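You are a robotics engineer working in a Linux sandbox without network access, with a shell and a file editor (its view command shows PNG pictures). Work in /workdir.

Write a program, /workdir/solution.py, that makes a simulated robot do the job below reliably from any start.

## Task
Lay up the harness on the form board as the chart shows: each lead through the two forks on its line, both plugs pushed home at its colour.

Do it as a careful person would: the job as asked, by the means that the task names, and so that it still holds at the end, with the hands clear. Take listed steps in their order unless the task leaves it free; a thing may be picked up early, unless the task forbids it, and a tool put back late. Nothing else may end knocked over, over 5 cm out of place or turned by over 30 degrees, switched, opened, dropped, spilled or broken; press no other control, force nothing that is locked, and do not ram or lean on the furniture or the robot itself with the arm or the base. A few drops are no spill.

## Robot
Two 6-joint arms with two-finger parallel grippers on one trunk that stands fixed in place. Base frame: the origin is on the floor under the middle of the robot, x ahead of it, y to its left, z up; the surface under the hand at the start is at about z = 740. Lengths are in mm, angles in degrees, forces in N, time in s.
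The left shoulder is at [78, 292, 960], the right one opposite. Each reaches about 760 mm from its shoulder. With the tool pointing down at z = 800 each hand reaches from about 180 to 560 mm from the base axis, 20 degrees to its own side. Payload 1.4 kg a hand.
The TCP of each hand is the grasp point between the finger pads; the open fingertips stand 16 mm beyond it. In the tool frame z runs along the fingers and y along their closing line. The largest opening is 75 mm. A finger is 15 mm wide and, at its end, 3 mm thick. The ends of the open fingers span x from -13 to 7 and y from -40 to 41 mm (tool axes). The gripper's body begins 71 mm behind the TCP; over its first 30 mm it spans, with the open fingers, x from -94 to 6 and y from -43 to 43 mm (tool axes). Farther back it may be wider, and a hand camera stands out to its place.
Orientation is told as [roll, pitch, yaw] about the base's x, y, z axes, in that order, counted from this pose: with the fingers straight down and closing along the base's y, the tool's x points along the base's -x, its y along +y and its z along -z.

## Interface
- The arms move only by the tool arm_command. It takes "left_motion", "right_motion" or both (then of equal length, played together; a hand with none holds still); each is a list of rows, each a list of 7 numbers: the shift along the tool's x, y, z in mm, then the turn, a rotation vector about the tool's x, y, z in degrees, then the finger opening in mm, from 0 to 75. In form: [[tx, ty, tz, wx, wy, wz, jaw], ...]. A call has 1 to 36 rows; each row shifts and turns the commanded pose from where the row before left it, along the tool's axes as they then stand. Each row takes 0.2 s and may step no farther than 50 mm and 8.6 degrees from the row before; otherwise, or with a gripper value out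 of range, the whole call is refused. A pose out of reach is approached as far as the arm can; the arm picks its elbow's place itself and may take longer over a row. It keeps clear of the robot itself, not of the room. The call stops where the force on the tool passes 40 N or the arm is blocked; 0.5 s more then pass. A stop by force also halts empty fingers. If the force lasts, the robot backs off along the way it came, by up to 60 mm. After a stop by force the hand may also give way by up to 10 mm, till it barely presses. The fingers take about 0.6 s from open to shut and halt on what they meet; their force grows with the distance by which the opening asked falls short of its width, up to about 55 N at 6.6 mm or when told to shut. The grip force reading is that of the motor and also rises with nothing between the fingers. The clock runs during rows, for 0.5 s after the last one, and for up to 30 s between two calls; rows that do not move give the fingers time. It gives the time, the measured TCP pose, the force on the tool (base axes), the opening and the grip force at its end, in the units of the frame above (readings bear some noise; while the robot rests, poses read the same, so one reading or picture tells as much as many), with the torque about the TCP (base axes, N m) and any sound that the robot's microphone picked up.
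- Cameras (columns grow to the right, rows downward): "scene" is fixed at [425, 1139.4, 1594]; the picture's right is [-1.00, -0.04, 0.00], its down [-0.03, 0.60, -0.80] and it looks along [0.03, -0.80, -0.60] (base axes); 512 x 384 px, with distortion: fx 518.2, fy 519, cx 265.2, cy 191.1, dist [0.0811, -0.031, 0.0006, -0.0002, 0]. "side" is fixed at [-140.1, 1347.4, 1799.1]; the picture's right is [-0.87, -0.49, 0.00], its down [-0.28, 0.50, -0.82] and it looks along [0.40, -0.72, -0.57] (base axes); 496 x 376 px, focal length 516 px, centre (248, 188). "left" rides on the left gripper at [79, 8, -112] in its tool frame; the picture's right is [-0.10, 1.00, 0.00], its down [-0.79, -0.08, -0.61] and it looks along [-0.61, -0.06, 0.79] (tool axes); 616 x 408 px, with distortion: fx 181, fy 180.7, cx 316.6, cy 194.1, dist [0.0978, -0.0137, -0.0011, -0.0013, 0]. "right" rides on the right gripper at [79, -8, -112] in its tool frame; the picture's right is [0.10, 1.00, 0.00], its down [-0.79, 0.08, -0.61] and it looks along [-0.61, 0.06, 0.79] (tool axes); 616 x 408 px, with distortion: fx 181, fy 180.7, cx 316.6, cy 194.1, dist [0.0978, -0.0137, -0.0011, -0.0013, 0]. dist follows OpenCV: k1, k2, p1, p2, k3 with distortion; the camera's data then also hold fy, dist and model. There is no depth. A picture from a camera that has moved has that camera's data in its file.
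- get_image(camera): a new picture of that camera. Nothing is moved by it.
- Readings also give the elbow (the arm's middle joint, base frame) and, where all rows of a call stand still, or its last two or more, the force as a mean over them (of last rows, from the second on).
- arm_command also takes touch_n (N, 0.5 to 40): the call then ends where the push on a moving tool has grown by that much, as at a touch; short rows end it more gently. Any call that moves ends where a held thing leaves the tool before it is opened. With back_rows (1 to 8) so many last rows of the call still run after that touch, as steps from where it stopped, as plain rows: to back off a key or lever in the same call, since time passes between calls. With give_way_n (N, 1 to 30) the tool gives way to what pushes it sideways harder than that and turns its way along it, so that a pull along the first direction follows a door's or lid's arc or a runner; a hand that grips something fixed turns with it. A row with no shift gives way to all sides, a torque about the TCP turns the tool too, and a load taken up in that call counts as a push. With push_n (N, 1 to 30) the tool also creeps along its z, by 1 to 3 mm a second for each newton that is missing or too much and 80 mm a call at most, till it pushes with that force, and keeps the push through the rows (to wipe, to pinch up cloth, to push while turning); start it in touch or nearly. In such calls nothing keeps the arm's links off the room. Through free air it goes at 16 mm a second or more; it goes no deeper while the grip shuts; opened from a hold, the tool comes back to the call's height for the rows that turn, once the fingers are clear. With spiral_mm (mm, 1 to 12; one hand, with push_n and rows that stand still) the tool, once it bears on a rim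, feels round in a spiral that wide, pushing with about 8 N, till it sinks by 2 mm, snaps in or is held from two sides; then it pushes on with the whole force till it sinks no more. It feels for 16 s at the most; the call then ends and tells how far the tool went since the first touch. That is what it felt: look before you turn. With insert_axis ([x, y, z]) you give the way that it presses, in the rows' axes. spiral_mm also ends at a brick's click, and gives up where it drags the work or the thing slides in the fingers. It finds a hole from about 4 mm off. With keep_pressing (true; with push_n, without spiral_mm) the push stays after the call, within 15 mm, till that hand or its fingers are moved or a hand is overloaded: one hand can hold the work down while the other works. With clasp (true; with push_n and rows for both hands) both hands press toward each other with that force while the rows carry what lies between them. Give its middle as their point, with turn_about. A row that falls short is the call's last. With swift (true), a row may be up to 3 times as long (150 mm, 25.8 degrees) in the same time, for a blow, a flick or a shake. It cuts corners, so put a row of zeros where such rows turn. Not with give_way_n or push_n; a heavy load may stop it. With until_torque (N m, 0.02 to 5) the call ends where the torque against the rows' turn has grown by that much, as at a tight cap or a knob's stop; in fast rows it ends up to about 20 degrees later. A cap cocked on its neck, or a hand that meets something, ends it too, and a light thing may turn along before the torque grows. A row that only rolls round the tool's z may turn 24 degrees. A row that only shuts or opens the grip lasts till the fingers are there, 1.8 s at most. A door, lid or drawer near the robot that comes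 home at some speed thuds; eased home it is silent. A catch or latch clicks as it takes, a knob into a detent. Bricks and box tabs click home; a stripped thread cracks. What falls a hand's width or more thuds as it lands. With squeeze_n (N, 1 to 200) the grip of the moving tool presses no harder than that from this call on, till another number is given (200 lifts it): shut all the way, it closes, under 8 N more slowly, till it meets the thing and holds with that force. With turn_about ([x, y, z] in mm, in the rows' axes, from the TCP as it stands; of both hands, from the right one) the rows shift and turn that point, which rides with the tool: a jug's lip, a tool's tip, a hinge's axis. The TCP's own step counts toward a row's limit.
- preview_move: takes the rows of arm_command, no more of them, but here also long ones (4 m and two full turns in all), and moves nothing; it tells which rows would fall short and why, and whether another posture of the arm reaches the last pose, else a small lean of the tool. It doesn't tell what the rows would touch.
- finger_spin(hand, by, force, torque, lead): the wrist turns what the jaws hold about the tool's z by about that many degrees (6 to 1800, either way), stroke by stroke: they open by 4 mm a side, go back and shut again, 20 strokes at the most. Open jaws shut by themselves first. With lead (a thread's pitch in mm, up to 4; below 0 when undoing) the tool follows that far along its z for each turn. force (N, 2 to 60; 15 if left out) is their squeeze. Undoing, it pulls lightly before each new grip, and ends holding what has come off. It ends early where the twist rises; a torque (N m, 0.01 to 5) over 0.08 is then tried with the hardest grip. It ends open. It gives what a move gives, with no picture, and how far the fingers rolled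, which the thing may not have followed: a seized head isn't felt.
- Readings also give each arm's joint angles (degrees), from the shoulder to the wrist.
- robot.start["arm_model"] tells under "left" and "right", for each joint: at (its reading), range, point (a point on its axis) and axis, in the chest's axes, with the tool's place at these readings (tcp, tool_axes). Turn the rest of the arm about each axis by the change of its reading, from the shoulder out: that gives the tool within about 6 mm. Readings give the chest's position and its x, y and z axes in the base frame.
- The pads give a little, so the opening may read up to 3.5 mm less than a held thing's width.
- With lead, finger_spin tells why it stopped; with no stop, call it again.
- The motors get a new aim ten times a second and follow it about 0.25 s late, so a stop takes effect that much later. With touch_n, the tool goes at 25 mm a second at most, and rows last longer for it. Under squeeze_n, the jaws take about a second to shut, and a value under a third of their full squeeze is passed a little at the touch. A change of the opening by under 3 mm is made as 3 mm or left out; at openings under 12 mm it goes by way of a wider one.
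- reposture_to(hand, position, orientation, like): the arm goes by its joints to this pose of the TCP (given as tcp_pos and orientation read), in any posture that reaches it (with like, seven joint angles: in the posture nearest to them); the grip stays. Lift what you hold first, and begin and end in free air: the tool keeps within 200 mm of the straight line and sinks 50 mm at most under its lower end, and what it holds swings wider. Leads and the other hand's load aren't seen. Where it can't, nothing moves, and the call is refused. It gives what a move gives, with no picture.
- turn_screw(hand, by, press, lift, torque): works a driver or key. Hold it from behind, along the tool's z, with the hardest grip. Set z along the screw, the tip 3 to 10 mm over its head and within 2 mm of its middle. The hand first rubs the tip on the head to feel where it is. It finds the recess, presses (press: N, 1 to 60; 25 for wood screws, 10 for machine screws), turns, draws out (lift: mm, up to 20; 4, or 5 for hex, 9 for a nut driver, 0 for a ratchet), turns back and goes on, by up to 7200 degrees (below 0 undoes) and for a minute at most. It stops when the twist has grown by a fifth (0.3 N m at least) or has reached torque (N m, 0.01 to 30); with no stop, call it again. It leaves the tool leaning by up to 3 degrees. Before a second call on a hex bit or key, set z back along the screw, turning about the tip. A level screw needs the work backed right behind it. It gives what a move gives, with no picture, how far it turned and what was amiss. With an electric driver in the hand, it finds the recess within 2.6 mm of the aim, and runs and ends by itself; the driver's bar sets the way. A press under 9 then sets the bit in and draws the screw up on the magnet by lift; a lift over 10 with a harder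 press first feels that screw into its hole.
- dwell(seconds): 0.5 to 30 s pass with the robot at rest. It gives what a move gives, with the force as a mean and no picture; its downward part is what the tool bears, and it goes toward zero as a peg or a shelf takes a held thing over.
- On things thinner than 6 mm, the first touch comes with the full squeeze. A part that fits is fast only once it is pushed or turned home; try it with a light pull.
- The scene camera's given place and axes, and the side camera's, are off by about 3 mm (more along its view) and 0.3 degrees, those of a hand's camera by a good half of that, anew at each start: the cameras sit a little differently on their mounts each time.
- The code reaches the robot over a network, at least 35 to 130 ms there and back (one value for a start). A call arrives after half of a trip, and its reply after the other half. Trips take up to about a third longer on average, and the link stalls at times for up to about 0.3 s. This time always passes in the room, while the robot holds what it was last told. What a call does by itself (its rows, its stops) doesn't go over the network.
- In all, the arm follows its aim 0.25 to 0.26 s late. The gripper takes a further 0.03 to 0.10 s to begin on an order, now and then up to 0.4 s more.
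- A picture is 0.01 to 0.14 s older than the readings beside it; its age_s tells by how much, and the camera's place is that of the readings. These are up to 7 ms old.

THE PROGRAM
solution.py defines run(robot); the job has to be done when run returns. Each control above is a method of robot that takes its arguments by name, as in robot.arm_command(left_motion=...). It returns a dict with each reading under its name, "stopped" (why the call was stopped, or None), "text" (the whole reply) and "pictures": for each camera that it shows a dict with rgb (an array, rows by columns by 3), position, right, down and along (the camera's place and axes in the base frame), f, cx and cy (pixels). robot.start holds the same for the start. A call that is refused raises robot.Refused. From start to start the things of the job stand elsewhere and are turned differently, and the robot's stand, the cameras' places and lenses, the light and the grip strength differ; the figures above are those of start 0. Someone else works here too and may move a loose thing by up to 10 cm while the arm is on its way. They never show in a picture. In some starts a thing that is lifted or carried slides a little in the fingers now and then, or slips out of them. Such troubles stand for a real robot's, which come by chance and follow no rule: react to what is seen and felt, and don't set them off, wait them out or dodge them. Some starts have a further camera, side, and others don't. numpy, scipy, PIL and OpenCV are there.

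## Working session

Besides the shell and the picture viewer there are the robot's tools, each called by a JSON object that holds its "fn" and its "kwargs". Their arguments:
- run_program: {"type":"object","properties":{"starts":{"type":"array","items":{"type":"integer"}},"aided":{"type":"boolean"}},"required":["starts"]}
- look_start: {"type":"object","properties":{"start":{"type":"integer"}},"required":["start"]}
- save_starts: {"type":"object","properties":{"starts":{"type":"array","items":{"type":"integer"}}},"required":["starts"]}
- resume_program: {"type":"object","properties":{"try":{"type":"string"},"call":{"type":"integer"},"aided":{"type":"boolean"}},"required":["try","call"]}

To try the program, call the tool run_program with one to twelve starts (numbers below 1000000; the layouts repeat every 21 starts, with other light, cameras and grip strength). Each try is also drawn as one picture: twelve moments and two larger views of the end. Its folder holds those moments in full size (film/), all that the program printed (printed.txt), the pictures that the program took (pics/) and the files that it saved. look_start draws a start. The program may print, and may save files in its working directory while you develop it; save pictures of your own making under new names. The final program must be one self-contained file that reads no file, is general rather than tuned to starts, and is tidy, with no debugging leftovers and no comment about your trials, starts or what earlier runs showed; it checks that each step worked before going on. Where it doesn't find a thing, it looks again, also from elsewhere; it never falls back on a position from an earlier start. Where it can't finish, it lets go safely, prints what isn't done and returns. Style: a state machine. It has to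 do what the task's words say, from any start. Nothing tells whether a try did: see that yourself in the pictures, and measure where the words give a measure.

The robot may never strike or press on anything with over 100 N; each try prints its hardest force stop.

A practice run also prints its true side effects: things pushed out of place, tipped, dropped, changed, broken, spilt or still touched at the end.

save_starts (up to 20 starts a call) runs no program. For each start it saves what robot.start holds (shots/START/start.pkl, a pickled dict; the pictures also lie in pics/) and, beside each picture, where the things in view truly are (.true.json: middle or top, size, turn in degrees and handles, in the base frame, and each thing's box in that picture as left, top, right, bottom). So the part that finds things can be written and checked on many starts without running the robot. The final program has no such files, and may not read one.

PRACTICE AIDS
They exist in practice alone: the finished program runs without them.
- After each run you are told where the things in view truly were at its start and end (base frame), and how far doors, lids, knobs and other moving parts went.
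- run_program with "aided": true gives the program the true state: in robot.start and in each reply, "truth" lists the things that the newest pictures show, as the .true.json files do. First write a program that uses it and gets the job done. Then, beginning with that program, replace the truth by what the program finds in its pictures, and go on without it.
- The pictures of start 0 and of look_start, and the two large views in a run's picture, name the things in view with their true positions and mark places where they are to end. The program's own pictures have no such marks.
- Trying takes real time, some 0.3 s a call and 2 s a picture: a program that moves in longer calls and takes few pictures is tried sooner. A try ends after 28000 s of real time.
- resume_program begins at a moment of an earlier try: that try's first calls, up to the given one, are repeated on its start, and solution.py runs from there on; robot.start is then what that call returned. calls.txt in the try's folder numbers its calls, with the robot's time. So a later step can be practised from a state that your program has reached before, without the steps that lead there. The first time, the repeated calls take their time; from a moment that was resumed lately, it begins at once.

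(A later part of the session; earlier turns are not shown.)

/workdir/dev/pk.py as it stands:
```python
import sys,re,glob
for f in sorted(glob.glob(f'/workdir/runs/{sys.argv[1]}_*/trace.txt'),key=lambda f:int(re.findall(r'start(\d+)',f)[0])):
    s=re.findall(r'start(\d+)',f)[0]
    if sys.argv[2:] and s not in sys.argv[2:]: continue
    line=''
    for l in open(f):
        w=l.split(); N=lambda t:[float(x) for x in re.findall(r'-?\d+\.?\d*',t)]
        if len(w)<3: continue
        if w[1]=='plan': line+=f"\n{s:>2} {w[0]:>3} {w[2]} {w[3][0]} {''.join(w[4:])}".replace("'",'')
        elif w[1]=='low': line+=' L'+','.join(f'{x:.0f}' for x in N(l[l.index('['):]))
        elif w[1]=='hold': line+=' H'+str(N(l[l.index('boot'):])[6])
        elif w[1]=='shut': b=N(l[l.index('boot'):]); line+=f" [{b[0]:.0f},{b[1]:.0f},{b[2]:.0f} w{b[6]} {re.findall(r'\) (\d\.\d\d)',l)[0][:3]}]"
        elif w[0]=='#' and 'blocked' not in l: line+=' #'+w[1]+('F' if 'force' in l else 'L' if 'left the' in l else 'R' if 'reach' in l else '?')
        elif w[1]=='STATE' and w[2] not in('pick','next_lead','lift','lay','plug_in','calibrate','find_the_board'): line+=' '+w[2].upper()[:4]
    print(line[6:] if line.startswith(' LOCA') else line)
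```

```bash
cd /workdir && cat src/g_end.py
```

```text
# ---------------------------------------------------------------- handling one plug

LOOSE, HELD, HOME = "loose", "held", "home"
# How far a plug may be off its guess, along and about its own axes.
GRIPPED_SPREAD, HELD_SPREAD = (2, 3, 2, 3, 3, 6), (0.5, 1.5, 0.7, 3, 1.5, 2)
SLID_SPREAD, SEATED_SPREAD = (1.5, 5, 3, 14, 10, 6), (0.5, 5, 0.3, 1.5, 0.7, 1)
WIDE_SPANS = (14, 11, 8, 6, 4, 3, 2.5, 2.5)
# How deep the nose is when it has found the socket's mouth, has reached the latch, and is home.
IN_MOUTH, AT_LATCH, AT_HOME = 1.2, 4.7, 10.3
TOUCH_FORCE, FEED_FORCES, HOME_FORCES = 2.0, (7, 9, 12), (27, 31, 34)
# Sways of a touching nose (across, up, roll): to find the mouth, and to work the nose into it.
SEEKING = np.array([(0, 7, 0), (0, -7, 0), (2.5, 7, 0), (-2.5, -7, 0), (0, 3, 0), (0, 0, 0)], float)
WORKING = np.array([(0, 0, 5), (0, 0, -5), (0, 0, 0)], float)


class End:
    """One end of a lead with the hand that works it."""

    def __init__(self, rig, colour, index):
        self.rig, self.colour, self.index, self.arm = rig, colour, index, rig.arms[index]
        self.socket = rig.board @ socket_poses(colour)[index]
        self.stops = (self.socket, self.before_socket(18))
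        self.state, self.lying, self.hold = LOOSE, None, None
        self.square, self.misses = False, 0

    def before_socket(self, gap):
        return self.socket @ pose([0, -NOSE_LENGTH - gap, 0])

    def tool_for(self, plug):
        return plug @ inv(self.hold)

    def eased(self, plug, most=60):
        """The tool's pose that carries the plug there, rolled about the lead no more than reach and room ask for."""
        tools = {roll: self.tool_for(plug @ pose(rotation=turn(roll * Y))) for roll in range(-most, most + 1, 5)}
        return tools[max(tools, key=lambda roll: min(room(self.arm, self.rig.board, tools[roll]), 12) - 0.1 * abs(roll))]

    @property
    def plug(self):
        return self.socket if self.state == HOME else self.arm.tool @ self.hold if self.state == HELD else self.lying

    def sight(self, reach=150):
        """Finds the lying plug anew, within reach of where it was; tells whether it is there."""
        view, board = self.rig.look(self.arm), self.rig.board
        spread = (5, 5, 0.5 + 1.5 * view.doubt, 1, 1, 8)
        plug, share = view.fit_plug(board, self.colour, self.lying, spread)
        if share < 0.8:
            guesses = [p for _, p in find_plugs(view, board, self.colour) if norm(p[:3, 3] - self.lying[:3, 3]) < reach]
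            fits = [view.fit_plug(board, self.colour, p, spread) for p in guesses[:4]]
            plug, share = max(fits + [(plug, share)], key=lambda f: f[1])
        trace("sight", self, view, plug, share, view.doubt)
        plug = self.arm.tool @ inv(view.tool) @ plug
        self.lying = facing(plug[:3, 3], plug[:3, 1]) if share > 0.55 else None
        return share > 0.55

    def pick(self, grip, square):
        """Takes the plug by its boot; tells whether the hand holds it. Breaks off if the plug has moved.

        The fingers come down behind the plug's body and close up to it. Where the hand leans, the lower one slides
        along the table till it is under the boot. A square grip is one that serves for the socket."""
        rig, arm, planned = self.rig, self.arm, self.lying
        slant, outward = abs(grip[0, 2]), np.sign(grip[0, 2]) * X
        scoop = np.clip(4 * slant - 1, 0, 1)

        def tool(ahead, out, height):
            return {arm: self.lying @ pose(ahead * Y + out * outward + (height + 5 * slant) * Z) @ grip}

        arm.jaw, short, press = 17, -8 * slant, -4 - 16 * slant
        for height in (70, 20)[int(norm((arm.tool - tool(-7, short, 40)[arm])[:3, 3]) < 40):]:
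            if not (rig.travel(arm, tool(-7, short, height)[arm]) and self.sight()):
                return False
            change = step_between(planned, self.lying)
            if norm(change[:3]) > 25 or abs(change[5]) > 12:
                return False
        for height in (14, 14, 3):
            off = step_between(arm.tool, tool(-7, short, height)[arm])[:3] @ self.lying[:3, :3]
            if (height < 10 or norm(off[:2]) > 2.5) and not rig.move(tool(-7, short, height), stride=6):
                return False
        trace("low", self, step_between(tool(-7, short, 3)[arm], arm.tool)[:3] @ self.lying[:3, :3])
        arm.jaw, middle = 13, short * scoop
        rig.move(tool(-7, middle, 3), tool(4 - 6 * scoop, middle, 2), tool(4 - 6 * scoop, middle, press),
                 tool(4 + 4 * scoop, 4 * scoop, press), stride=4, touching=True)
        rig.set_jaws({arm: 0})
        if self.measure_grip(grip, slant) and (self.sits_square() or not square):
            self.state, self.square = HELD, square
        else:
            self.let_go()
        return self.state == HELD

    def measure_grip(self, grip, slant):
        """Finds how the plug sits in the fingers that have just shut; tells whether they hold its boot."""
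        view = self.rig.look(self.arm, loaded=True)
        guess = shifted(self.lying, apply(view.tool @ inv(grip), BOOT) - apply(self.lying, BOOT))
        spread = GRIPPED_SPREAD + slant * np.array([0, 0, 0, 4, 10, 0])
        plug, share = view.fit_plug(self.rig.board, self.colour, guess, spread, BOOT, WIDE_SPANS)
        self.hold = inv(view.tool) @ plug
        trace("shut", self, view, plug, share, self.arm.force)
        return share > 0.5 and 4 < self.arm.width < 8.5 and apply(self.hold, BOOT)[2] < FINGERTIP + 1

    def sits_square(self):
        """Whether the fingers hold the whole boot, well inside their tips."""
        boot = apply(self.hold, BOOT)
        return self.arm.width > 6.1 and boot[0] < 5.5 and boot[2] < FINGERTIP - 1.5

    def follow(self, view):
        """Follows the plug's slipping in the fingers; tells whether it is still there."""
        guess, board = view.tool @ self.hold, self.rig.board
        plug, share = view.fit_plug(board, self.colour, guess, HELD_SPREAD, BOOT)
        if share < 0.7:
            slid, better = view.fit_plug(board, self.colour, guess, SLID_SPREAD, BOOT, WIDE_SPANS)
            if better > share + 0.15:
                plug, share = slid, better
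        if share > 0.55:
            self.hold = inv(view.tool) @ plug
        self.share = share  # trace
        return share > 0.3 and self.arm.width > 1.5

    def check_hold(self):
        view = self.rig.look(self.arm)
        if not self.follow(view):
            self.state, self.lying = LOOSE, None
        trace("hold", self, view, view.tool @ self.hold, self.share)
        return self.state == HELD

    def let_go(self):
        """Opens the fingers a little and draws them up and away from the plug."""
        self.rig.set_jaws({self.arm: 16})
        tool = self.arm.tool
        clear = shifted(tool, -14 * tool[:3, 2] - 3 * tool[:3, 0] + 4 * Z)
        self.rig.move({self.arm: clear}, {self.arm: shifted(clear, 35 * Z)}, stride=12)

    def nose_place(self, loaded=True):
        """Where the nose's tip stands from the middle of the socket's mouth, in the socket's axes."""
        view = self.rig.look(self.arm, loaded)
        self.follow(view)
        plug = view.tool @ self.hold
        place = apply(inv(self.socket) @ plug, NOSE_TIP) - BODY_HALF[1] * Y
        trace("nose", self, view, plug, self.share, place, turn_of((inv(self.socket) @ plug)[:3, :3]), apply(self.hold, BOOT), self.arm.width)
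        return place

    def seated_depth(self, view, guess=NOSE_LENGTH):
        """How deep the nose of a plug that sits in its socket is in, and the share of its outline that fits."""
        plug, share = view.fit_plug(self.rig.board, self.colour, self.before_socket(-guess), SEATED_SPREAD)
        depth = (inv(self.socket) @ plug)[1, 3] + NOSE_LENGTH
        trace("seated", self, view, plug, share, depth)
        return depth, share

    def work_nose(self, shift, force=0.0, sways=()):
        """Shifts the nose (socket's axes) and adds to the force with which it presses, then sways it."""
        arm, axes, nose = self.arm, self.socket[:3, :3], apply(self.hold, NOSE_TIP)
        changes = [arm.joint_step(np.r_[axes @ shift, 0, 0, 0], nose) + arm.yield_to(force * axes[:, 1], nose)]
        for across, up, roll in np.diff([(0, 0, 0), *sways], axis=0):
            changes.append(arm.joint_step(np.r_[axes @ (across, 0, up), roll * axes[:, 1]], nose))
        return self.rig.shift_joints(arm, *changes)

    def relax(self):
        """Takes the push off the nose and leaves it where it is."""
        self.rig.shift_joints(self.arm, self.arm.q + self.arm.sag - self.arm.aim)

    def feed(self):
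        """Feels for the socket's mouth with the nose and works it in; tells whether it has reached the latch."""
        self.rig.move({self.arm: self.tool_for(self.before_socket(4))}, stride=6)
        place = self.nose_place(loaded=False)
        for attempt in range(4):
            moved = self.work_nose(-place * (1, not attempt, 0.7 if attempt else 1), TOUCH_FORCE * (not attempt), SEEKING)
            place = self.nose_place()
            if place[1] > IN_MOUTH or not moved or norm(place) > 9:
                break
        for count, more in enumerate(np.diff([TOUCH_FORCE, *FEED_FORCES])):
            if moved and IN_MOUTH < place[1] < AT_LATCH and norm(place[::2]) < 4:
                moved = self.work_nose(2 * Y, more, WORKING * (1 + 0.4 * count))
                place = self.nose_place()
        return place[1] >= AT_LATCH and norm(place[::2]) < 4

    def push_home(self, force):
        """Pushes on the fed plug for a moment; tells whether it has snapped home."""
        arm = self.arm
        push = arm.yield_to(self.socket[:3, 1], apply(self.hold, NOSE_TIP))
        rest = arm.q + arm.sag + arm.joint_step(np.r_[6 * self.socket[:3, 1], 0, 0, 0], apply(self.hold, NOSE_TIP))
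        forces = [*np.arange(12, force, 5), force, force, force, *np.arange(force - 6, 2, -6), 2, 2]
        self.rig.play({arm: [arm.command_for(rest + f * push) for f in forces]})
        trace("push", self, force, self.rig.heard, self.arm.force)
        return "snap" in self.rig.heard

    def insert(self):
        """Takes the plug from before its socket home, or back again; tells whether it is home."""
        if self.feed():
            for force in HOME_FORCES:
                snapped = self.push_home(force)
                place = self.nose_place()
                if snapped or place[1] > AT_HOME + 1:
                    self.state = HOME
                    return True
                if place[1] < AT_LATCH or norm(place[::2]) > 4:
                    break
        self.relax()
        self.work_nose(-(self.nose_place()[1] + 8) * Y)
        return False
```

```bash
cd /workdir && cat src/h_job.py dev/main.py dev/trace.py dev/mk.sh
```

```text
# ---------------------------------------------------------------- the job, as a state machine

LANE = 145.0


class Setback(Exception):
    """A carrying move was stopped, or a plug is no longer held."""


class Job:
    """Each state is a method that does its step, checks it and returns the next state."""

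    def __init__(self, robot):
        self.rig = Rig(robot)
        self.waiting, self.done = list(COLOURS), []
        self.colour, self.ends, self.steps = None, [], 0

    def run(self):
        state = self.find_the_board
        while state:
            trace("STATE", None, state.__name__, self.colour)
            self.steps += 1
            try:
                state = state()
            except Setback:
                state = self.take_stock
            if self.steps > 24 and state != self.next_lead:
                state, self.steps = self.give_up_lead, 0

    # ---- helpers

    def those(self, state):
        return [end for end in self.ends if end.state == state]

    def carry(self, *stages, stride):
        if not self.rig.move(*stages, stride=stride):
            raise Setback

    def check_holds(self):
        if not all([end.check_hold() for end in self.those(HELD)]):
            raise Setback

    def lookouts(self):
        """Pairs of poses from which the hands survey the table on both sides of the board."""
        for x, y, lean in ((400, 330, 0), (540, 380, 25), (520, 230, 25), (420, 500, 0), (540, 500, 30)):
            yield {arm: pose(np.array([x, 0, 930]) + y * arm.outward,
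                             turn(-lean * Y) @ turn(-90 * arm.outward[1] * Z) @ DOWN) for arm in self.rig.arms}

    # ---- states

    def find_the_board(self):
        rig = self.rig
        views = {name: View(rig.robot.start["pictures"][name]) for name in rig.fixed}
        for lookout in (*self.lookouts(), None):
            boards = {name: find_board(view) for name, view in views.items()}
            found = [board for board in boards.values() if board is not None]
            if found or not lookout:
                break
            rig.move(lookout)
            views = {name: rig.picture(name) for name in rig.fixed}
        if not found:
            return self.finish
        x, y = np.mean([board[:2, 3] for board in found], 0)
        yaw = np.mean([turn_of(board[:3, :3])[2] for board in found])
        rig.board = pose((x, y, TABLE_HEIGHT + BOARD_THICKNESS), turn(yaw * Z))
        for name, board in boards.items():
            if board is not None:
                rig.fixed[name] = rig.board @ inv(board) @ views[name].camera
        return self.calibrate

    def calibrate(self):
        """Finds how each camera sits on its hand, by the fingertips, and each arm's error, by the board."""
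        rig = self.rig
        views, tips = {arm: [] for arm in rig.arms}, {}
        for count, (x, y) in enumerate(((-150, 150), (-110, 175), (-135, 200), (-95, 155), (-165, 185))):
            rig.move({arm: rig.board @ pose(np.array([x, 0, 125]) + y * arm.outward, turn(-15 * Y) @ DOWN)
                      for arm in rig.arms})
            for arm in rig.arms:
                views[arm].append(rig.shoot(arm))
                tips[arm] = fingertips(views[arm], arm.mount, WIDEST)
            if count > 0 and all(tip is not None for tip in tips.values()):
                break
        for arm in rig.arms:
            if tips[arm] is not None:
                arm.mount = shifted(arm.mount, np.clip(TIPS_SEEN - tips[arm], -7, 7))
            for view in views[arm]:
                rig.place(arm, view)
            trace("tips", None, tips[arm], [view.counts for view in views[arm]])
        rig.move(next(self.lookouts()))
        return self.next_lead

    def next_lead(self):
        if not self.waiting:
            return self.finish
        self.colour, self.steps = self.waiting.pop(0), 0
        self.ends = [End(self.rig, self.colour, index) for index in (0, 1)]
        return self.locate

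    def locate(self):
        """Looks for the loose plugs whose places aren't known, from more and more places."""
        rig = self.rig
        missing = [end for end in self.those(LOOSE) if end.lying is None]
        known = [end.plug for end in self.ends if end not in missing]
        free = [end.arm for end in self.those(LOOSE)]
        sightings = []
        for lookout in (None, *self.lookouts()):
            if lookout:
                for arm in free:
                    rig.travel(arm, lookout[arm])
            for view in [rig.overview(name) for name in rig.fixed] + [rig.look(arm) for arm in free]:
                sightings.append(find_plugs(view, rig.board, self.colour))
            plugs = likeliest_plugs(sightings, known, LEAD_LENGTH[self.colour])
            if plugs:
                for end, plug in zip(missing, sorted(plugs, key=lambda p: -p[1, 3])):
                    end.lying = plug
                    trace("found", end, plug[:3, 3], turn_of(plug[:3, :3])[2].round())
                return self.pick
        return self.hoist if known else self.give_up_lead

    def pick(self):
        """Takes the loose plugs, each in its hand; with a square grip where there is room for one."""
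        board = self.rig.board
        for end in self.those(LOOSE)[::-1]:
            square = plan_grip(end.arm, board, end.lying, end.stops)
            plan = square or plan_grip(end.arm, board, end.lying)
            trace("plan", end, bool(square), plan and (round(plan[0]), rt(plan[1])))
            if plan and end.misses < 4 and not end.pick(plan[1], bool(square)):
                end.misses += 1
                return self.pick if end.lying is not None else self.locate
        if not self.those(LOOSE):
            return self.lift
        return self.hoist if self.those(HELD) else self.give_up_lead

    def hoist(self):
        return self.give_up_lead

    def lift(self):
        height = self.rig.board[2, 3] + 135
        self.carry({end.arm: shifted(end.arm.tool, 30 * Z) for end in self.ends},
                   {end.arm: end.eased(shifted(end.plug, (height - end.plug[2, 3]) * Z)) for end in self.ends}, stride=20)
        self.check_holds()
        for end in self.ends:
            end.square = end.square and end.sits_square()
        return self.lay if all(end.square for end in self.ends) else self.set_down

    def set_down(self):
        """Lays the lead out in front of the board and lets go of the plugs that want a better grip."""
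        board, half = self.rig.board, LEAD_LENGTH[self.colour] / 2 - 10
        middle = np.array([board[0, 3] - LANE, 0, TABLE_HEIGHT + BODY_HALF[2]])
        spots = {end: facing(middle + half * end.arm.outward, end.arm.outward) for end in self.ends}
        self.carry({end.arm: end.eased(shifted(spots[end], 140 * Z)) for end in self.ends}, stride=25)
        self.check_holds()
        self.carry({end.arm: end.eased(shifted(spots[end], 16 * Z), 25) for end in self.ends}, stride=20)
        for end in self.ends:
            if not end.square:
                self.carry({end.arm: end.eased(shifted(spots[end], 1.5 * Z), 25)}, stride=6)
                end.let_go()
                end.state, end.lying, end.misses = LOOSE, spots[end], 0
        return self.pick

    def lay(self):
        """Lowers the lead, held by both plugs, into its two forks, and brings the first plug before its socket."""
        board, (first, second) = self.rig.board, self.ends
        places = {end: board @ laying_poses(self.colour)[end.index] for end in self.ends}

        def over(height):
            return {end.arm: end.eased(shifted(places[end], height * Z)) for end in self.ends}

        self.carry(over(85), stride=25)
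        self.check_holds()
        self.carry(over(75), over(0), stride=12)
        fork = apply(board, np.r_[FORKS[LINES[self.colour][1]], 0])
        way = unit((second.socket[:3, 3] - fork) * [1, 1, 0])
        used = norm(apply(inv(board), first.socket[:3, 3])[:2] - FORKS[0]) + norm(FORKS[1] - FORKS[0]) + 15
        self.carry({first.arm: first.tool_for(shifted(first.before_socket(18), 22 * Z)),
                    second.arm: second.eased(facing(fork + (LEAD_LENGTH[self.colour] - used) * way + 52 * Z, way))}, stride=10)
        return self.plug_in

    def plug_in(self):
        """Brings the next held plug before its socket and pushes it home."""
        end = self.those(HELD)[0]
        self.carry({end.arm: end.tool_for(shifted(end.before_socket(18), (22, 32)[end.index] * Z))},
                   {end.arm: end.tool_for(end.before_socket(18))}, stride=10)
        for _ in range(3):
            if not end.check_hold():
                raise Setback
            if end.insert():
                return self.plug_in if self.those(HELD) else self.release
        return self.give_up_lead

    def release(self):
        for end in self.ends:
            end.let_go()
            end.seated_depth(self.rig.look(end.arm))
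        self.rig.park(*self.rig.arms)
        self.done.append(self.colour)
        return self.next_lead

    def take_stock(self):
        return self.give_up_lead

    def give_up_lead(self):
        for end in self.ends:
            end.let_go()
        self.rig.park(*self.rig.arms)
        return self.next_lead

    def finish(self):
        for colour in COLOURS:
            if colour not in self.done:
                print(f"Not done: the {colour} lead.")


def run(robot):
    Job(robot).run()


def run(robot):
    robot=Spy(robot); job=Job(robot)
    try:
        job.run()
        robot.get_image(camera='scene')
        if robot.truth:
            out=''
            for col in COLOURS:
                for i,S in enumerate(socket_poses(col)):
                    S=pose([530,50*round(job.rig.board[1,3]/50),752])@S; t=robot.plug(col,S[:3,3])
                    out+=f" {col[0]}{'AB'[i]} "+('?' if not t else f"{apply(inv(S),t['centre'])[1]-2:.0f}")
            note(out)
        note('calls',robot.n,'time',round(job.rig.arms[0].time),'states',sum('STATE' in l for l in robot.lines))
    finally: robot.dump()
import pickle,time
np.set_printoptions(precision=1,suppress=True,linewidth=200)
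SPY=None
class Spy:
    def __init__(s,robot):
        global SPY; SPY=s
        s.robot=robot; s.start=robot.start; s.Refused=robot.Refused; s.log=[]; s.truth=robot.start.get('truth'); s.n=0; s.t0=time.time(); s.ev=[]; s.lines=[]
    def __getattr__(s,name):
        f=getattr(s.robot,name)
        def g(**kw):
            r=f(**kw); s.n+=1
            if r.get('truth'): s.truth=r['truth']
            s.log.append((name,kw,{k:v for k,v in r.items() if k!='pictures'}))
            if name!='get_image' and name!='preview_move':
                ex=[l for l in r['text'].split('\n') if l.split(':')[0] not in r and 'joints allow' not in l]
                ex+=[f'{k}: {v}' for k,v in r.items() if 'reach' in k]
                if r['stopped'] or ex or r.get('heard') not in (None,'snap'): say('   #',s.n,r['stopped'],[x[:150] for x in ex],r.get('heard'))
            return r
        return g
    def dump(s): open('trace.txt','w').write('\n'.join(s.lines)+'\n'); pickle.dump(s.log,open('log.pkl','wb')); pickle.dump(s.ev,open('ev.pkl','wb')); print('real',round(time.time()-s.t0))
    def plug(s,col,near):
        if not s.truth: return None
        T=s.truth['things'] if isinstance(s.truth,dict) else s.truth
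        T=[t for t in T if t['name']==col+' plug']
        return min(T,key=lambda t:norm(np.array(t['centre'])-near)) if T else None
def tplug(t):
    R=turn(t['yaw']*Z); return pose(np.array(t['centre'])+[0,0,.5]-2*R[:,1],R)
R0=np.array([[0,1,0],[1,0,0],[0,0,-1.]])
def rt(G): return f"{np.degrees(np.arctan2(G[0,2],-G[2,2])):.0f}/{np.degrees(np.arcsin(G[1,2])):.0f}"
def trace(tag,e,*a):
    name=e.colour[0]+'AB'[e.index] if hasattr(e,'index') else ''
    if tag=='settle': SPY.lines.append(f'{SPY.n} ~ {a[0]}'); return
    if a and isinstance(a[0],View):
        v,p,s=a[:3]; t=SPY.plug(e.colour,p[:3,3]); H=inv(v.tool)@p
        SPY.ev.append((SPY.n,tag,e.colour,e.index,v.camera,v.tool,p,s,t,e.rig.board))
        d=''
        off=e.rig.board[:3,3]-[530,50*round(e.rig.board[1,3]/50),752]; TB=pose(e.rig.board[:3,3]-off); p=TB@inv(e.rig.board)@p
        if t: d=f"err {apply(p,[0,2,0])-t['centre']} y{(np.degrees(np.arctan2(-p[0,1],p[1,1]))-t['yaw']+180)%360-180:.0f} p{180-np.degrees(np.arccos(p[2,1]))-t['tilt']:.0f}"
        if t and tag=='nose':
            ax=turn(t['yaw']*Z)@turn((t['tilt']-90)*X)@Y; d+=f" TRUE {apply(inv(TB@inv(e.rig.board)@e.socket),t['centre']+24*ax)-14*Y} p{t['tilt']-90}"
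        h=f"boot {apply(H,BOOT)} {turn_of(H[:3,:3]@R0)} w {e.arm.width}" if tag in('shut','hold') else ''
        say(SPY.n,tag,name,v.counts,f'{s:.2f}',h,d,*[round(float(x),1) if isinstance(x,float) else x for x in a[3:]])
    else: say(SPY.n,tag,name,*a)
def say(*a): SPY.lines.append(' '.join(map(str,a)))
def note(*a): say(*a); print(*a)
#!/bin/bash
cd /workdir; cat src/[a-z]*.py dev/trace.py "$@" > solution.py; python3 -m py_compile solution.py
```

```bash
cd /workdir && cat src/f_find.py && python3 dev/pk.py 022 | cut -c1-220
```

```text
# ---------------------------------------------------------------- finding the board and the plugs

TABLE_HEIGHT = 740.0


def plan_grid(x_range, y_range, z, cell):
    xs, ys = np.arange(*x_range, cell), np.arange(*y_range, cell)
    return np.stack(np.broadcast_arrays(xs[:, None], ys[None], z), -1).astype(float)


def find_board(view):
    """The board's pose as a view shows it; None where it doesn't show."""
    cell, half = 4.0, (65, 95)
    grid = plan_grid((100, 1000), (-800, 800), TABLE_HEIGHT + BOARD_THICKNESS, cell)
    pixels = view.project(grid)
    plan = np.where(view.open_at(pixels), np.minimum(sample(view.maps["white"], pixels), 0.8), 0.3).astype(np.float32)
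    local = plan_grid(*[(-h * cell, (h + 0.5) * cell) for h in half], 0, cell)
    guesses = []
    for yaw in range(-24, 25, 3):
        beyond = (np.abs(local @ turn(yaw * Z))[..., :2] - BOARD_HALF).max(-1)
        inside, outside = (beyond < 0) & (beyond > -30), (beyond > 0) & (beyond < 24)
        pattern = (inside / inside.sum() - outside / outside.sum()).astype(np.float32)
        scores = cv2.matchTemplate(plan, pattern, cv2.TM_CCORR)
        for i, j in np.argwhere(scores >= cv2.dilate(scores, np.ones((9, 9), np.uint8))):
            guesses.append((scores[i, j], pose(grid[i + half[0], j + half[1]], turn(yaw * Z))))
    best, board = 0.4, None
    for _, guess in sorted(guesses, key=lambda g: -g[0])[:6]:
        for along in (0, -25, 25, -50, 50, -75, 75):
            start = guess @ pose(along * Y)
            state, _, fitting, shown = view.fit_board(np.eye(4), inv(start) @ view.camera, (12, 12, 5, 0.3, 0.3, 2),
                                                      spans=(5, 4, 3, 2.5, 2))
            if fitting >= 100 and fitting > best * shown:
                best, board = fitting / shown, start @ inv(nudged(np.eye(4), state))
        if best > 0.5:
            break
    trace("board", None, round(best, 2))
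    return board


def rest_height(points):
    """Height of the surface (board frame) under points: the board or the table."""
    return np.where(np.all(np.abs(points[..., :2]) < BOARD_HALF, -1), 0.0, -BOARD_THICKNESS)


def plug_probes():
    """Points in a lying plug's frame that should show its colour, and points around it that should not."""
    inside = [(x, y, z) for x in (-7, 0, 7) for y in (-11, -4, 4, 11) for z in (-3, 6)]
    inside += [(x, y, 1) for x in (-4, 4) for y in (17, 23)] * 3 + [(0, y, -3) for y in (-28, -34, -40)]
    outside = [(x, y, 0) for x in (-17, 17) for y in (-12, -4, 4, 12)] + [(x, 32, 0) for x in (-6, 0, 6)]
    outside += [(x, y, 0) for x in (-1, 1) for x, y in ((13 * x, 23), (9 * x, -21), (9 * x, -27))] + [(0, -19, 0)] * 2
    return np.array(inside, float), np.array(outside, float)


PROBES_INSIDE, PROBES_OUTSIDE = plug_probes()


def find_plugs(view, board, colour):
    """Plugs of a colour that lie on the table or the board: pairs of a worth up to 1 and a pose, best first."""
    cell = 2.5
    grid = plan_grid((-230, 380), (-700, 700), 0, cell)
    grid[..., 2] = rest_height(grid) + BODY_HALF[2]
    pixels = view.project(apply(board, grid))
    plan = sample(view.purity(colour), pixels) * view.open_at(pixels, 1)
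    bulk, around = cv2.blur(plan, (7, 7)), cv2.blur(plan, (33, 33))
    peaks = (bulk > 0.5) & (around < 0.45) & (bulk + 1e-3 >= cv2.dilate(bulk, np.ones((9, 9), np.uint8)))
    count, _, _, middles = cv2.connectedComponentsWithStats(cv2.dilate(peaks.astype(np.uint8), np.ones((3, 3), np.uint8)))
    eye, found = apply(inv(board), view.camera[:3, 3]), []
    turns = np.array([turn(yaw * Z) for yaw in range(0, 360, 10)])
    shifts = plan_grid((-12, 13), (-12, 13), 0, 3).reshape(-1, 3)
    ring = 42 * turns[::2, :, 0] - BODY_HALF[2] * Z
    for j, i in np.round(middles[1:count]).astype(int):
        middle = grid[i, j]
        if ray_hits_boxes(middle, (eye - middle)[None], HOUSINGS + [[2.0], [-2.0]], 1)[0]:
            continue
        on_paper = np.mean(sample(view.maps["white"], view.project(apply(board, middle + ring))) > 0.45) > 0.4
        if on_paper and np.any(np.abs(middle[:2]) > BOARD_HALF + 25):
            continue
        worth = 0
        for probes, sign in ((PROBES_INSIDE, 1), (PROBES_OUTSIDE, -1)):
            points = middle + shifts[:, None, None] + np.einsum("tij,pj->tpi", turns, probes)
            worth = worth + sign * sample(view.purity(colour), view.project(apply(board, points))).mean(-1)
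        s, t = np.unravel_index(worth.argmax(), worth.shape)
        place = middle + shifts[s]
        place[2] = rest_height(place) + BODY_HALF[2]
        found.append((float(worth[s, t]), board @ pose(place, turns[t])))
    kept = []
    for worth, plug in sorted(found, key=lambda f: -f[0]):
        if worth > 0.4 and all(norm(plug[:3, 3] - other[:3, 3]) > 30 for _, other in kept):
            kept.append((worth, plug))
    return kept


def likeliest_plugs(sightings, known, length):
    """The loose plugs of a lead that several views agree on best, beside its known plugs; None while in doubt."""
    votes = []
    for _, plug in sorted(itertools.chain(*sightings), key=lambda f: -f[0]):
        others = known + [p for _, p in votes]
        if all(norm(plug[:3, 3] - other[:3, 3]) > 30 for other in others):
            near = [max((w for w, p in found if norm(p[:3, 3] - plug[:3, 3]) < 22), default=0) for found in sightings]
            votes.append((sum(max(0, worth - 0.5) for worth in near), plug))
    choices = []
    for chosen in itertools.combinations([vote for vote in votes if vote[0] > 0.25], 2 - len(known)):
        a, b = known + [plug for _, plug in chosen]
        if norm(a[:3, 3] - b[:3, 3]) < length + 35:
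            choices.append((sum(vote for vote, _ in chosen), [plug for _, plug in chosen]))
    return max(choices, key=lambda choice: choice[0])[1] if choices else None


 1  11 rB T (48,-35/0) L-0,-1,1 [4,-0,14 w5.8 0.8]
 1  22 rB T (53,-30/-10) L0,0,0 [4,0,14 w5.8 0.8]
 1  31 rB T (52,-35/0) L-1,1,1 [6,1,14 w5.0 0.8]
 1  40 rB T (53,-30/-10) L-2,-1,1 [5,0,14 w5.0 0.8]
 1  50 rB T (53,-35/0)
 1  50 rA T (31,5/10) L0,0,0 [3,-0,11 w6.8 1.0] HOIS GIVE LOCA
 1  69 gB T (10,-10/0) L0,-1,-1 [2,-0,10 w6.8 1.0]
 1  77 gA T (0,0/0) L0,-0,0 [2,0,8 w6.8 0.9] H6.8 H6.8 H6.8 H6.8 H6.8 H6.8 H6.8 RELE LOCA
 1 140 bB T (28,-25/0) L1,-0,-1 [2,0,13 w6.8 0.8]
 1 149 bA T (54,-20/-10)
 1 152 bA T (28,25/0) L1,0,2 [3,-0,12 w6.8 1.0] H6.8 H6.8 H6.8 H6.8 H6.8 H6.5 H6.5 H6.5 RELE LOCA
 1 234 yB F (104,-45/-20) L-1,-0,6 [8,-1,16 w2.2 0.8]
 1 246 yB F (104,-45/-20) L-2,-0,4 [4,-0,16 w5.4 0.8]
 1 254 yA F (93,55/0) L4,1,9 [3,-0,13 w6.5 0.8] H6.5 H5.4 SET_ H6.5 H5.4
 1 277 yB T (5,-5/0) L1,-0,0 [2,1,10 w6.8 1.0]
 1 284 yA T (15,15/0) L-1,0,-1 [2,-0,10 w7.2 1.0] H7.2 H6.8 H7.2 H6.8 H7.2 H6.8 H6.8 RELE FINI
 3  11 rB T (20,-20/0) L-0,-0,-2 [2,1,11 w7.0 1.0]
 3  19 rA T (20,20/0) L-1,-1,-2 #26F [2,-0,11 w7.3 0.9] H7.3 H7.0 H7.3 H7.0 H7.3 H7.0 H6.8 H4.9 GIVE LOCA
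 3  99 gB T (13,0/0) L1,1,-1 [2,0,8 w7.3 1.0]
 3 107 gA T (15,15/0) L-0,-0,2 [2,-0,10 w7.0 0.9] H7.0 H7.0 H7.0 H7.0 H7.0 H6.8 H7.0 H6.2 RELE LOCA
 3 189 bB T (33,-30/0) L-2,-1,1 [2,0,14 w6.5 0.8]
 3 198 bA F (120,60/-10) L-0,0,-3 [5,-1,14 w0.0 0.8]
 3 210 bA F (114,65/0) L-2,0,-2 [5,1,14 w0.0 0.7] #220F
 3 221 bA F (120,60/-10) L4,1,13 #226F [6,0,15 w0.0 0.8]
 3 231 bA F None HOIS GIVE LOCA
 3 241 yB F (59,-40/0) L2,0,-4 [1,-0,14 w7.0 0.8]
 3 251 yA T (35,30/0) L0,1,2 [3,-1,12 w6.5 0.9] H6.5 H7.0 SET_ H6.5 H7.0
 3 270 yB T (0,0/0) L1,2,-0 [2,0,8 w7.0 1.0] H6.5 H7.0 H6.5 H7.0 H6.5 H6.5 H5.9 H7.0 H6.5 H6.2 GIVE FINI
 6  11 rB T (30,-30/0) L-1,-2,1 [1,0,13 w7.2 0.8]
 6  21 rA T (8,5/0) L-1,0,-1 [3,-0,8 w6.8 0.9] H6.8 H7.2 H6.8 H6.8 H6.8 H6.5 H4.6 H6.8 H4.6 H4.6 GIVE LOCA
 6 114 gB T (0,0/0) L1,0,-1 [2,0,9 w7.2 1.0]
 6 122 gA T (0,0/0)
 6 124 gA T (0,0/0) L1,-1,2 [2,-0,8 w7.2 0.9] H7.2 H7.2 H7.2 H7.2 H7.2 H7.2 RELE LOCA
 6 173 bB T (31,-30/0) L-4,-2,6 [1,0,13 w7.2 0.8]
 6 182 bA T (57,40/0) L1,-2,-1 [3,-0,12 w6.8 0.8] H6.8 H6.8 H6.8 H6.8 H6.8 H6.8 H5.7 H4.6 GIVE #256F #259? LOCA
 6 263 yB F (92,-55/0) L-4,-1,6 [8,-0,16 w3.0 0.5]
 6 274 yB F (93,-55/0) LOCA
 6 280 yB F (94,-55/0) L2,2,-2 [5,0,13 w5.7 0.8]
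 6 288 yA T (74,40/0) L4,1,6 [4,-1,14 w6.1 0.8]
 6 299 yA T (75,40/0) L-0,1,-2 [8,-1,13 w4.6 0.5]
 6 310 yA F (68,45/0) LOCA
 6 315 yA F (73,45/0) L-1,2,1 [2,-1,14 w7.2 0.8] H7.2 H5.7 SET_ H7.2 H5.7
 6 336 yB T (0,0/0) L-0,-0,-1 [2,0,8 w7.2 1.0]
 6 342 yA T (19,15/0)
 6 344 yA T (19,15/0) L-2,0,-1 [3,-0,10 w6.8 0.8] H6.8 H7.2 H6.8 H7.2 H6.8 H7.2 RELE FINI
13  11 rB T (35,-30/0) L-0,1,1 [4,1,14 w6.0 1.0]
13  21 rB T (36,-30/0) L-1,-1,0 [5,1,14 w5.6 1.0]
13  30 rB T (36,-30/0) L-1,-2,2 [5,1,12 w5.6 0.5]
13  39 rB T (36,-30/0) L-0,-0,1 [6,1,14 w5.2 0.9]
13  47 rB T (36,-30/0)
13  47 rA T (10,10/0) L-1,1,0 [2,-1,9 w7.2 1.0] HOIS GIVE LOCA
13  65 gB T (2,0/0) L-0,-0,-0 [2,-0,8 w7.2 1.0]
13  73 gA T (0,0/0) L1,0,0 [2,-0,8 w7.2 1.0] H7.2 H7.2 H7.2 H7.2 H7.2 H6.8 H6.8 RELE LOCA
13 139 bB T (64,-40/0) L0,1,2 [2,-0,12 w0.0 0.0]
13 151 bB F (68,-45/0) LOCA
13 158 bB F (77,-50/0) L1,-0,-1 #163F [5,0,14 w5.2 0.8]
13 166 bA F (79,50/0) L-0,1,0 [2,-0,12 w6.8 0.8] H6.8 H5.2 SET_ H6.8 H5.2
13 187 bB T (13,-10/0) L1,1,-1 [1,0,10 w6.8 1.0]
13 194 bA T (0,0/0) L1,-0,1 [2,-0,8 w7.2 0.9] H7.2 H7.2 H7.2 H7.2 H7.2 H7.2 H7.2 H6.8 RELE LOCA
13 281 yB F (103,-45/-20) L0,1,-1 [5,0,17 w4.8 0.9]
13 292 yA T (20,20/0) L3,0,3 [2,-1,12 w7.2 0.9] TAKE GIVE #305? #307? FINI
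17  11 rB T (41,-30/0) L1,1,0 [8,-1,15 w0.0 0.8]
17  22 rB T (40,-30/0) L0,-1,1 [7,-0,14 w4.6 0.8]
17  31 rB T (40,-30/0) L1,0,-0 [7,0,14 w4.8 0.8]
17  40 rB T (40,-30/0) L-0,0,-0 [6,1,14 w5.3 0.9]
17  49 rB T (40,-30/0)
17  49 rA T (5,5/0) L-2,-0,-0 [2,-0,9 w7.0 1.0] HOIS GIVE LOCA
17  67 gB T (5,-5/0) L-1,1,1 [2,0,10 w7.0 1.0]
17  76 gA T (0,0/0) L-2,2,-1 [4,-0,9 w7.0 0.9] H7.0 H7.0 H7.0 H7.0 H7.0 H6.8 H6.1 RELE LOCA
17 143 bB T (52,-40/0) L2,2,-1 [1,0,14 w7.0 0.8]
17 151 bA F (92,55/0) L-1,0,-3 [2,-0,12 w7.0 0.8] H7.0 H7.0 SET_ H7.0 H7.0
17 171 bA T (0,0/0) L-0,-0,1 [2,0,8 w7.0 0.8] H7.0 H7.0 H7.0 H7.0 H7.0 H7.0 H6.5 H5.4 GIVE LOCA
17 249 yB F (85,-45/-10) L-2,1,4 [3,0,13 w6.6 0.9]
17 258 yA T (41,30/0) L-0,-1,0 [2,-1,13 w7.0 0.9] H7.0 H6.6 SET_ H7.0 H6.6
17 276 yB T (1,0/0) L-1,1,-0 [2,0,8 w7.1 1.0] H7.0 H7.1 H7.0 H7.1 H7.0 H6.6 H6.0 GIVE FINI
```

```bash
cd /workdir && cat dev/ins.py dev/pk.py; python3 dev/ins.py 022 | cut -c1-260
```

```text
import sys,re,glob
for f in sorted(glob.glob(f'/workdir/runs/{sys.argv[1]}_*/trace.txt'),key=lambda f:int(re.findall(r'start(\d+)',f)[0])):
    s=re.findall(r'start(\d+)',f)[0]
    if sys.argv[2:] and s not in sys.argv[2:]: continue
    line='';hold={};seen=set();on=False
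    for l in open(f):
        w=l.split(); N=lambda t:[float(x) for x in re.findall(r'-?\d+\.?\d*',t)]
        if len(w)<3: continue
        if w[1]=='hold':
            b=N(l[l.index('boot'):]); 
            if on and line: line+=' |'; print(line); line=''
            on=False; hold[w[2]]=f"b{b[0]:.0f},{b[2]:.0f} w{b[6]}"; continue
        if w[1]=='nose' and 'TRUE' in l:
            t=N(l[l.index('TRUE'):])
            if not on:
                on=True; line=f"{s:>2} {w[0]:>3} {w[2]} {hold.get(w[2])} ({t[0]:.0f},{t[2]:.0f},p{t[3]:.0f})"; continue
            line+=f" {t[1]:.1f}/{t[5]:.1f}"+(f"({t[0]:.0f},{t[2]:.0f})" if t[1]<1.5 else '')+f"p{t[3]:.0f}"
        elif w[1]=='push': line+=f" P{w[3]}"+('SNAP' if 'snap' in l else '')
        elif w[0]=='#' and on: line+=' BLK' if 'blocked' in l else ' STOP'
        elif w[1]=='STATE' and line: print(line); line='';on=False
import sys,re,glob
for f in sorted(glob.glob(f'/workdir/runs/{sys.argv[1]}_*/trace.txt'),key=lambda f:int(re.findall(r'start(\d+)',f)[0])):
    s=re.findall(r'start(\d+)',f)[0]
    if sys.argv[2:] and s not in sys.argv[2:]: continue
    line=''
    for l in open(f):
        w=l.split(); N=lambda t:[float(x) for x in re.findall(r'-?\d+\.?\d*',t)]
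        if len(w)<3: continue
        if w[1]=='plan': line+=f"\n{s:>2} {w[0]:>3} {w[2]} {w[3][0]} {''.join(w[4:])}".replace("'",'')
        elif w[1]=='low': line+=' L'+','.join(f'{x:.0f}' for x in N(l[l.index('['):]))
        elif w[1]=='hold': line+=' H'+str(N(l[l.index('boot'):])[6])
        elif w[1]=='shut': b=N(l[l.index('boot'):]); line+=f" [{b[0]:.0f},{b[1]:.0f},{b[2]:.0f} w{b[6]} {re.findall(r'\) (\d\.\d\d)',l)[0][:3]}]"
        elif w[0]=='#' and 'blocked' not in l: line+=' #'+w[1]+('F' if 'force' in l else 'L' if 'left the' in l else 'R' if 'reach' in l else '?')
        elif w[1]=='STATE' and w[2] not in('pick','next_lead','lift','lay','plug_in','calibrate','find_the_board'): line+=' '+w[2].upper()[:4]
    print(line[6:] if line.startswith(' LOCA') else line)
 1  98 gA b2,8 w6.8 (0,3,p4) 2.1/2.2p4 5.1/3.9p4 5.1/4.0p4 |
 1 108 gA b1,9 w6.8 (0,1,p4) 5.2/4.0p2 6.2/5.1p3 P27SNAP 12.2/10.8p1
 1 118 gB b2,10 w6.8 (6,-3,p4) 1.8/1.4p2 1.8/1.5p2 5.7/5.1p3 P27 9.7/8.5p2 P31SNAP 10.8/10.5p2
 1 173 bA b2,12 w6.8 (-1,4,p6) 2.2/1.9p3 6.2/5.9p3 P27 8.2/7.5p3 P31SNAP 12.2/11.6p2
 1 185 bB b2,14 w6.5 (3,2,p1) 1.8/0.3p3 1.8/1.1p-1 1.8/-1.0p-1 1.8/-1.0p-1 |
 1 197 bB b2,14 w6.5 (3,8,p10) -0.6/-0.6(5,2)p10 0.0/-0.1(2,3)p14 0.3/0.7(2,1)p11 0.3/0.7(2,1)p11 0.3/0.6(2,1)p11 |
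 1 211 bB b3,13 w6.5 (3,-2,p0) 1.8/1.1p1 1.8/1.5p1 2.8/2.2p-1 6.8/6.2p-1 BLK P27SNAP 11.8/10.1p0
 1 303 yA b2,10 w7.2 (-1,2,p4) 2.0/1.8p8 2.0/2.2p8 3.0/3.2p8 4.9/5.0p9 BLK P27 5.0/5.0p7 BLK P31 6.1/5.1p6 BLK P34 7.1/6.4p5 7.1/6.9p5 |
 1 326 yA b4,10 w6.8 (0,0,p0) 6.2/5.2p-1 BLK P27SNAP 12.2/11.2p-1
 1 335 yB b2,10 w6.8 (2,-1,p-1) 1.8/1.6p1 2.8/2.4p1 6.7/6.0p1 P27 7.7/7.6p1 BLK P31 8.7/8.9p1 BLK P34SNAP 10.8/10.8p2
 3  40 rA b2,10 w7.3 (-4,-2,p3) 2.2/1.8p2 7.2/6.6p2 P27SNAP 12.2/12.0p0
 3  50 rB b4,12 w7.0 (1,-8,p-5) 0.9/1.7(0,-0)p-15 2.0/1.8p-14 2.0/1.5p-14 2.0/1.8p-14 1.0/0.4(-0,0)p-14 |
 3  64 rB b3,11 w6.8 (1,1,p-2) 1.7/0.6p5 1.7/1.1p-3 1.8/0.9p3 1.8/1.2p-2 0.7/-0.3(-1,1)p-4 |
 3  78 rB b7,12 w4.9 (0,3,p-2) 1.8/0.5p3 1.7/0.7p2 0.7/0.4(1,0)p-2 -0.2/-0.9(7,3)p0 -2.2/-1.5(5,16)p0
 3 127 gA b2,10 w7.0 (-3,0,p3) 2.1/1.8p4 3.1/2.6p6 5.0/4.6p6 5.1/4.7p5 |
 3 139 gA b3,10 w6.8 (0,-0,p2) 5.1/4.3p-3 6.1/5.7p-1 P27 9.1/8.5p-1 P31 10.2/9.6p-1 BLK P34SNAP 11.2/11.0p3
 3 154 gB b2,8 w7.0 (1,-1,p1) 1.7/1.9p4 4.7/5.1p4 P27 6.7/6.6p5 P31 6.7/7.0p5 BLK P34 6.6/6.5p6 6.7/6.5p5 |
 3 171 gB b4,8 w6.2 (0,-0,p2) 4.8/4.4p3 5.8/5.9p2 P27SNAP 11.8/12.2p0
 3 289 yA b3,12 w6.5 (-3,-0,p2) 0.1/-0.3(-3,2)p3 0.1/-0.8(-3,5)p4 -0.0/-0.6(-5,4)p6 -0.0/-0.5(-4,4)p6 -1.0/-1.6(-2,6)p6 |
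 3 303 yA b4,13 w6.5 (-3,2,p2) 0.2/-1.1(-6,1)p2 0.2/-0.8(-2,2)p-1 1.0/0.6(1,-0)p-6 1.0/0.6(1,-0)p-6 -0.1/-0.6(2,1)p-7 |
 3 317 yA b5,13 w5.9 (2,3,p-2) 2.1/2.4p-4 6.1/6.0p-2 BLK P27SNAP 11.2/12.0p1
 3 328 yB b2,8 w7.0 (2,-0,p4) 1.6/2.3p-8 1.6/2.2p-8 |
 3 336 yB b4,8 w6.5 (1,-5,p-8) 1.3/3.0(-0,0)p-11 1.3/2.8(-0,0)p-11 |
 3 344 yB b6,8 w6.2 (0,-4,p-10) 1.8/1.3p2 1.8/2.0p1 1.8/2.1p1 1.8/2.3p1 0.8/1.6(0,0)p0
 6  41 rA b2,7 w6.8 (-3,1,p8) 2.2/1.6p2 2.1/2.2p5 1.8/-0.5p11 0.8/-0.9(-1,1)p11 |
 6  53 rA b2,11 w6.5 (-3,-2,p-3) 1.8/0.6p-11 1.5/0.3p-14 1.7/-0.1p-12 1.2/0.6(0,-0)p-17 1.0/0.3(0,1)p-18 |
 6  67 rA b8,12 w4.6 (1,1,p-2) 2.2/1.8p0 6.2/5.5p1 P27SNAP 12.2/11.2p0
 6  77 rB b2,14 w6.8 (8,-8,p2) 1.7/0.4p-6 0.6/-0.4(-1,0)p-7 0.1/-0.3(-2,0)p-12 1.0/-0.4(-2,-0)p-13 0.1/-1.4(-2,0)p-12 |
 6  91 rB b7,15 w4.6 (-9,16,p-2) -0.3/-0.4(-7,15)p-4 -1.2/-1.4(-6,16)p-3 |
 6  99 rB b9,13 w4.6 (14,-3,p-1) -0.2/-0.1(11,-4)p-1 -0.2/-0.2(11,-4)p-1
 6 143 gA b2,8 w7.2 (-2,-0,p4) 2.2/2.3p1 6.2/6.1p3 P27SNAP 12.2/11.9p0
 6 153 gB b2,8 w7.2 (3,-3,p2) 1.8/1.9p-3 2.8/2.2p-1 6.8/6.4p0 P27SNAP 11.8/11.6p0
 6 203 bA b3,12 w6.8 (-2,3,p3) 0.0/-0.2(-6,1)p5 -0.0/-0.1(-4,2)p5 0.9/0.1(-3,2)p5 2.1/1.7p2 6.1/6.1p1 P27SNAP 12.2/11.4p1
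 6 219 bB b0,13 w6.8 (2,4,p3) 2.8/1.2p0 1.8/0.3p0 0.7/-0.3(0,0)p-2 0.7/-0.3(-0,0)p-2 0.7/-0.6(-0,-0)p-3 |
 6 233 bB b4,15 w5.7 (0,2,p-3) 1.7/0.5p-4 1.7/0.4p-5 1.6/0.6p-6 1.6/0.2p-6 1.6/-0.1p-7 |
 6 247 bB b8,14 w4.6 (-6,18,p0) -0.3/-0.6(-5,13)p-4 -0.3/-0.6(-5,13)p-4
 6 362 yA b3,10 w6.8 (-3,-5,p0) 2.2/2.6p1 7.2/6.9p3 BLK P27SNAP 12.2/11.5p2
 6 373 yB b2,8 w7.2 (1,2,p2) 1.8/1.5p3 3.7/2.9p4 6.8/6.3p3 P27SNAP 11.8/11.9p0
13  93 gA b2,8 w7.2 (-1,-1,p4) 2.1/1.9p4 6.1/4.9p4 P27 9.1/7.9p4 BLK P31SNAP 12.2/10.7p2
13 106 gB b2,8 w6.8 (1,-1,p3) 1.7/2.3p5 4.7/5.5p5 P27 7.7/7.7p5 P31 7.7/8.5p4 BLK P34 8.8/9.9p2 8.8/9.9p3 |
13 123 gB b3,8 w6.8 (-0,-1,p-2) 8.8/9.8p1 P27SNAP 11.8/12.4p0
13 213 bA b2,7 w7.2 (-2,1,p5) 2.1/1.6p5 1.1/1.0(0,-0)p4 |
13 221 bA b2,7 w7.2 (0,6,p6) 1.0/1.0(-1,-0)p7 1.1/1.2(-1,0)p5 5.1/5.1p5 P27 8.1/7.8p4 P31 9.1/9.7p4 BLK P34SNAP 12.2/12.0p1
13 238 bB b1,10 w7.2 (5,-6,p1) 2.8/0.6p1 1.8/0.7p-3 1.7/0.5p-4 1.6/0.7p-7 0.6/0.1(-0,0)p-7 |
13 252 bB b2,10 w6.8 (0,1,p0) 1.7/0.6p5 1.7/1.3p4 1.8/1.6p3 3.7/3.1p3 6.7/5.9p2 BLK P27 9.7/7.7p2 BLK P31SNAP 11.8/9.3p2
17  97 gA b3,9 w7.0 (-2,-1,p3) 2.1/3.7p-5 6.1/7.2p1 P27SNAP 12.2/13.0p0
17 107 gB b2,10 w6.8 (3,-1,p2) 1.7/0.9p6 1.8/1.2p1 1.8/0.9p1 0.8/0.2(1,0)p1 |
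17 119 gB b3,10 w6.1 (1,-1,p0) 1.8/1.0p0 1.8/1.1p-3 1.7/1.2p-6 5.7/4.4p-5 5.8/5.0p-2 P27SNAP 10.8/9.8p-2
17 190 bA b2,8 w7.0 (-2,2,p5) 2.2/2.1p-2 6.2/6.3p-1 P27SNAP 12.2/11.8p-1
17 200 bB b1,14 w7.0 (4,1,p2) -0.3/-2.0(6,2)p5 -0.4/-2.0(6,4)p6 1.8/0.4p1 1.7/0.7p-4 0.7/-0.2(-1,0)p-4 |
17 214 bB b3,15 w6.5 (-0,6,p-3) 1.7/0.5p-2 1.6/0.2p-1 1.6/0.3p-2 1.3/-0.4(-1,-0)p-3 1.3/-0.6(-1,-0)p-3 |
17 228 bB b4,16 w5.4 (4,5,p0) -0.2/0.1(8,1)p0 -0.2/0.3(5,2)p-1 -0.2/0.3(6,0)p-2 -0.3/0.4(5,1)p-3 -2.3/-1.6(3,3)p-3
17 295 yA b2,13 w7.0 (-5,-1,p2) 0.2/-0.7(-1,6)p1 1.8/1.2p-10 3.1/2.3p-6 6.1/4.6p-4 6.1/4.5p-4 |
17 309 yA b2,13 w6.6 (0,-0,p-3) 5.1/4.4p-4 6.1/5.1p-4 BLK P27 6.2/5.3p-2 BLK P31 7.2/5.6p-1 7.2/5.8p-1 |
17 325 yA b3,14 w6.0 (-0,0,p-2) 6.1/5.6p-2 BLK P27 7.2/5.8p-1 BLK P31 10.2/9.0p0 10.2/9.1p0
```

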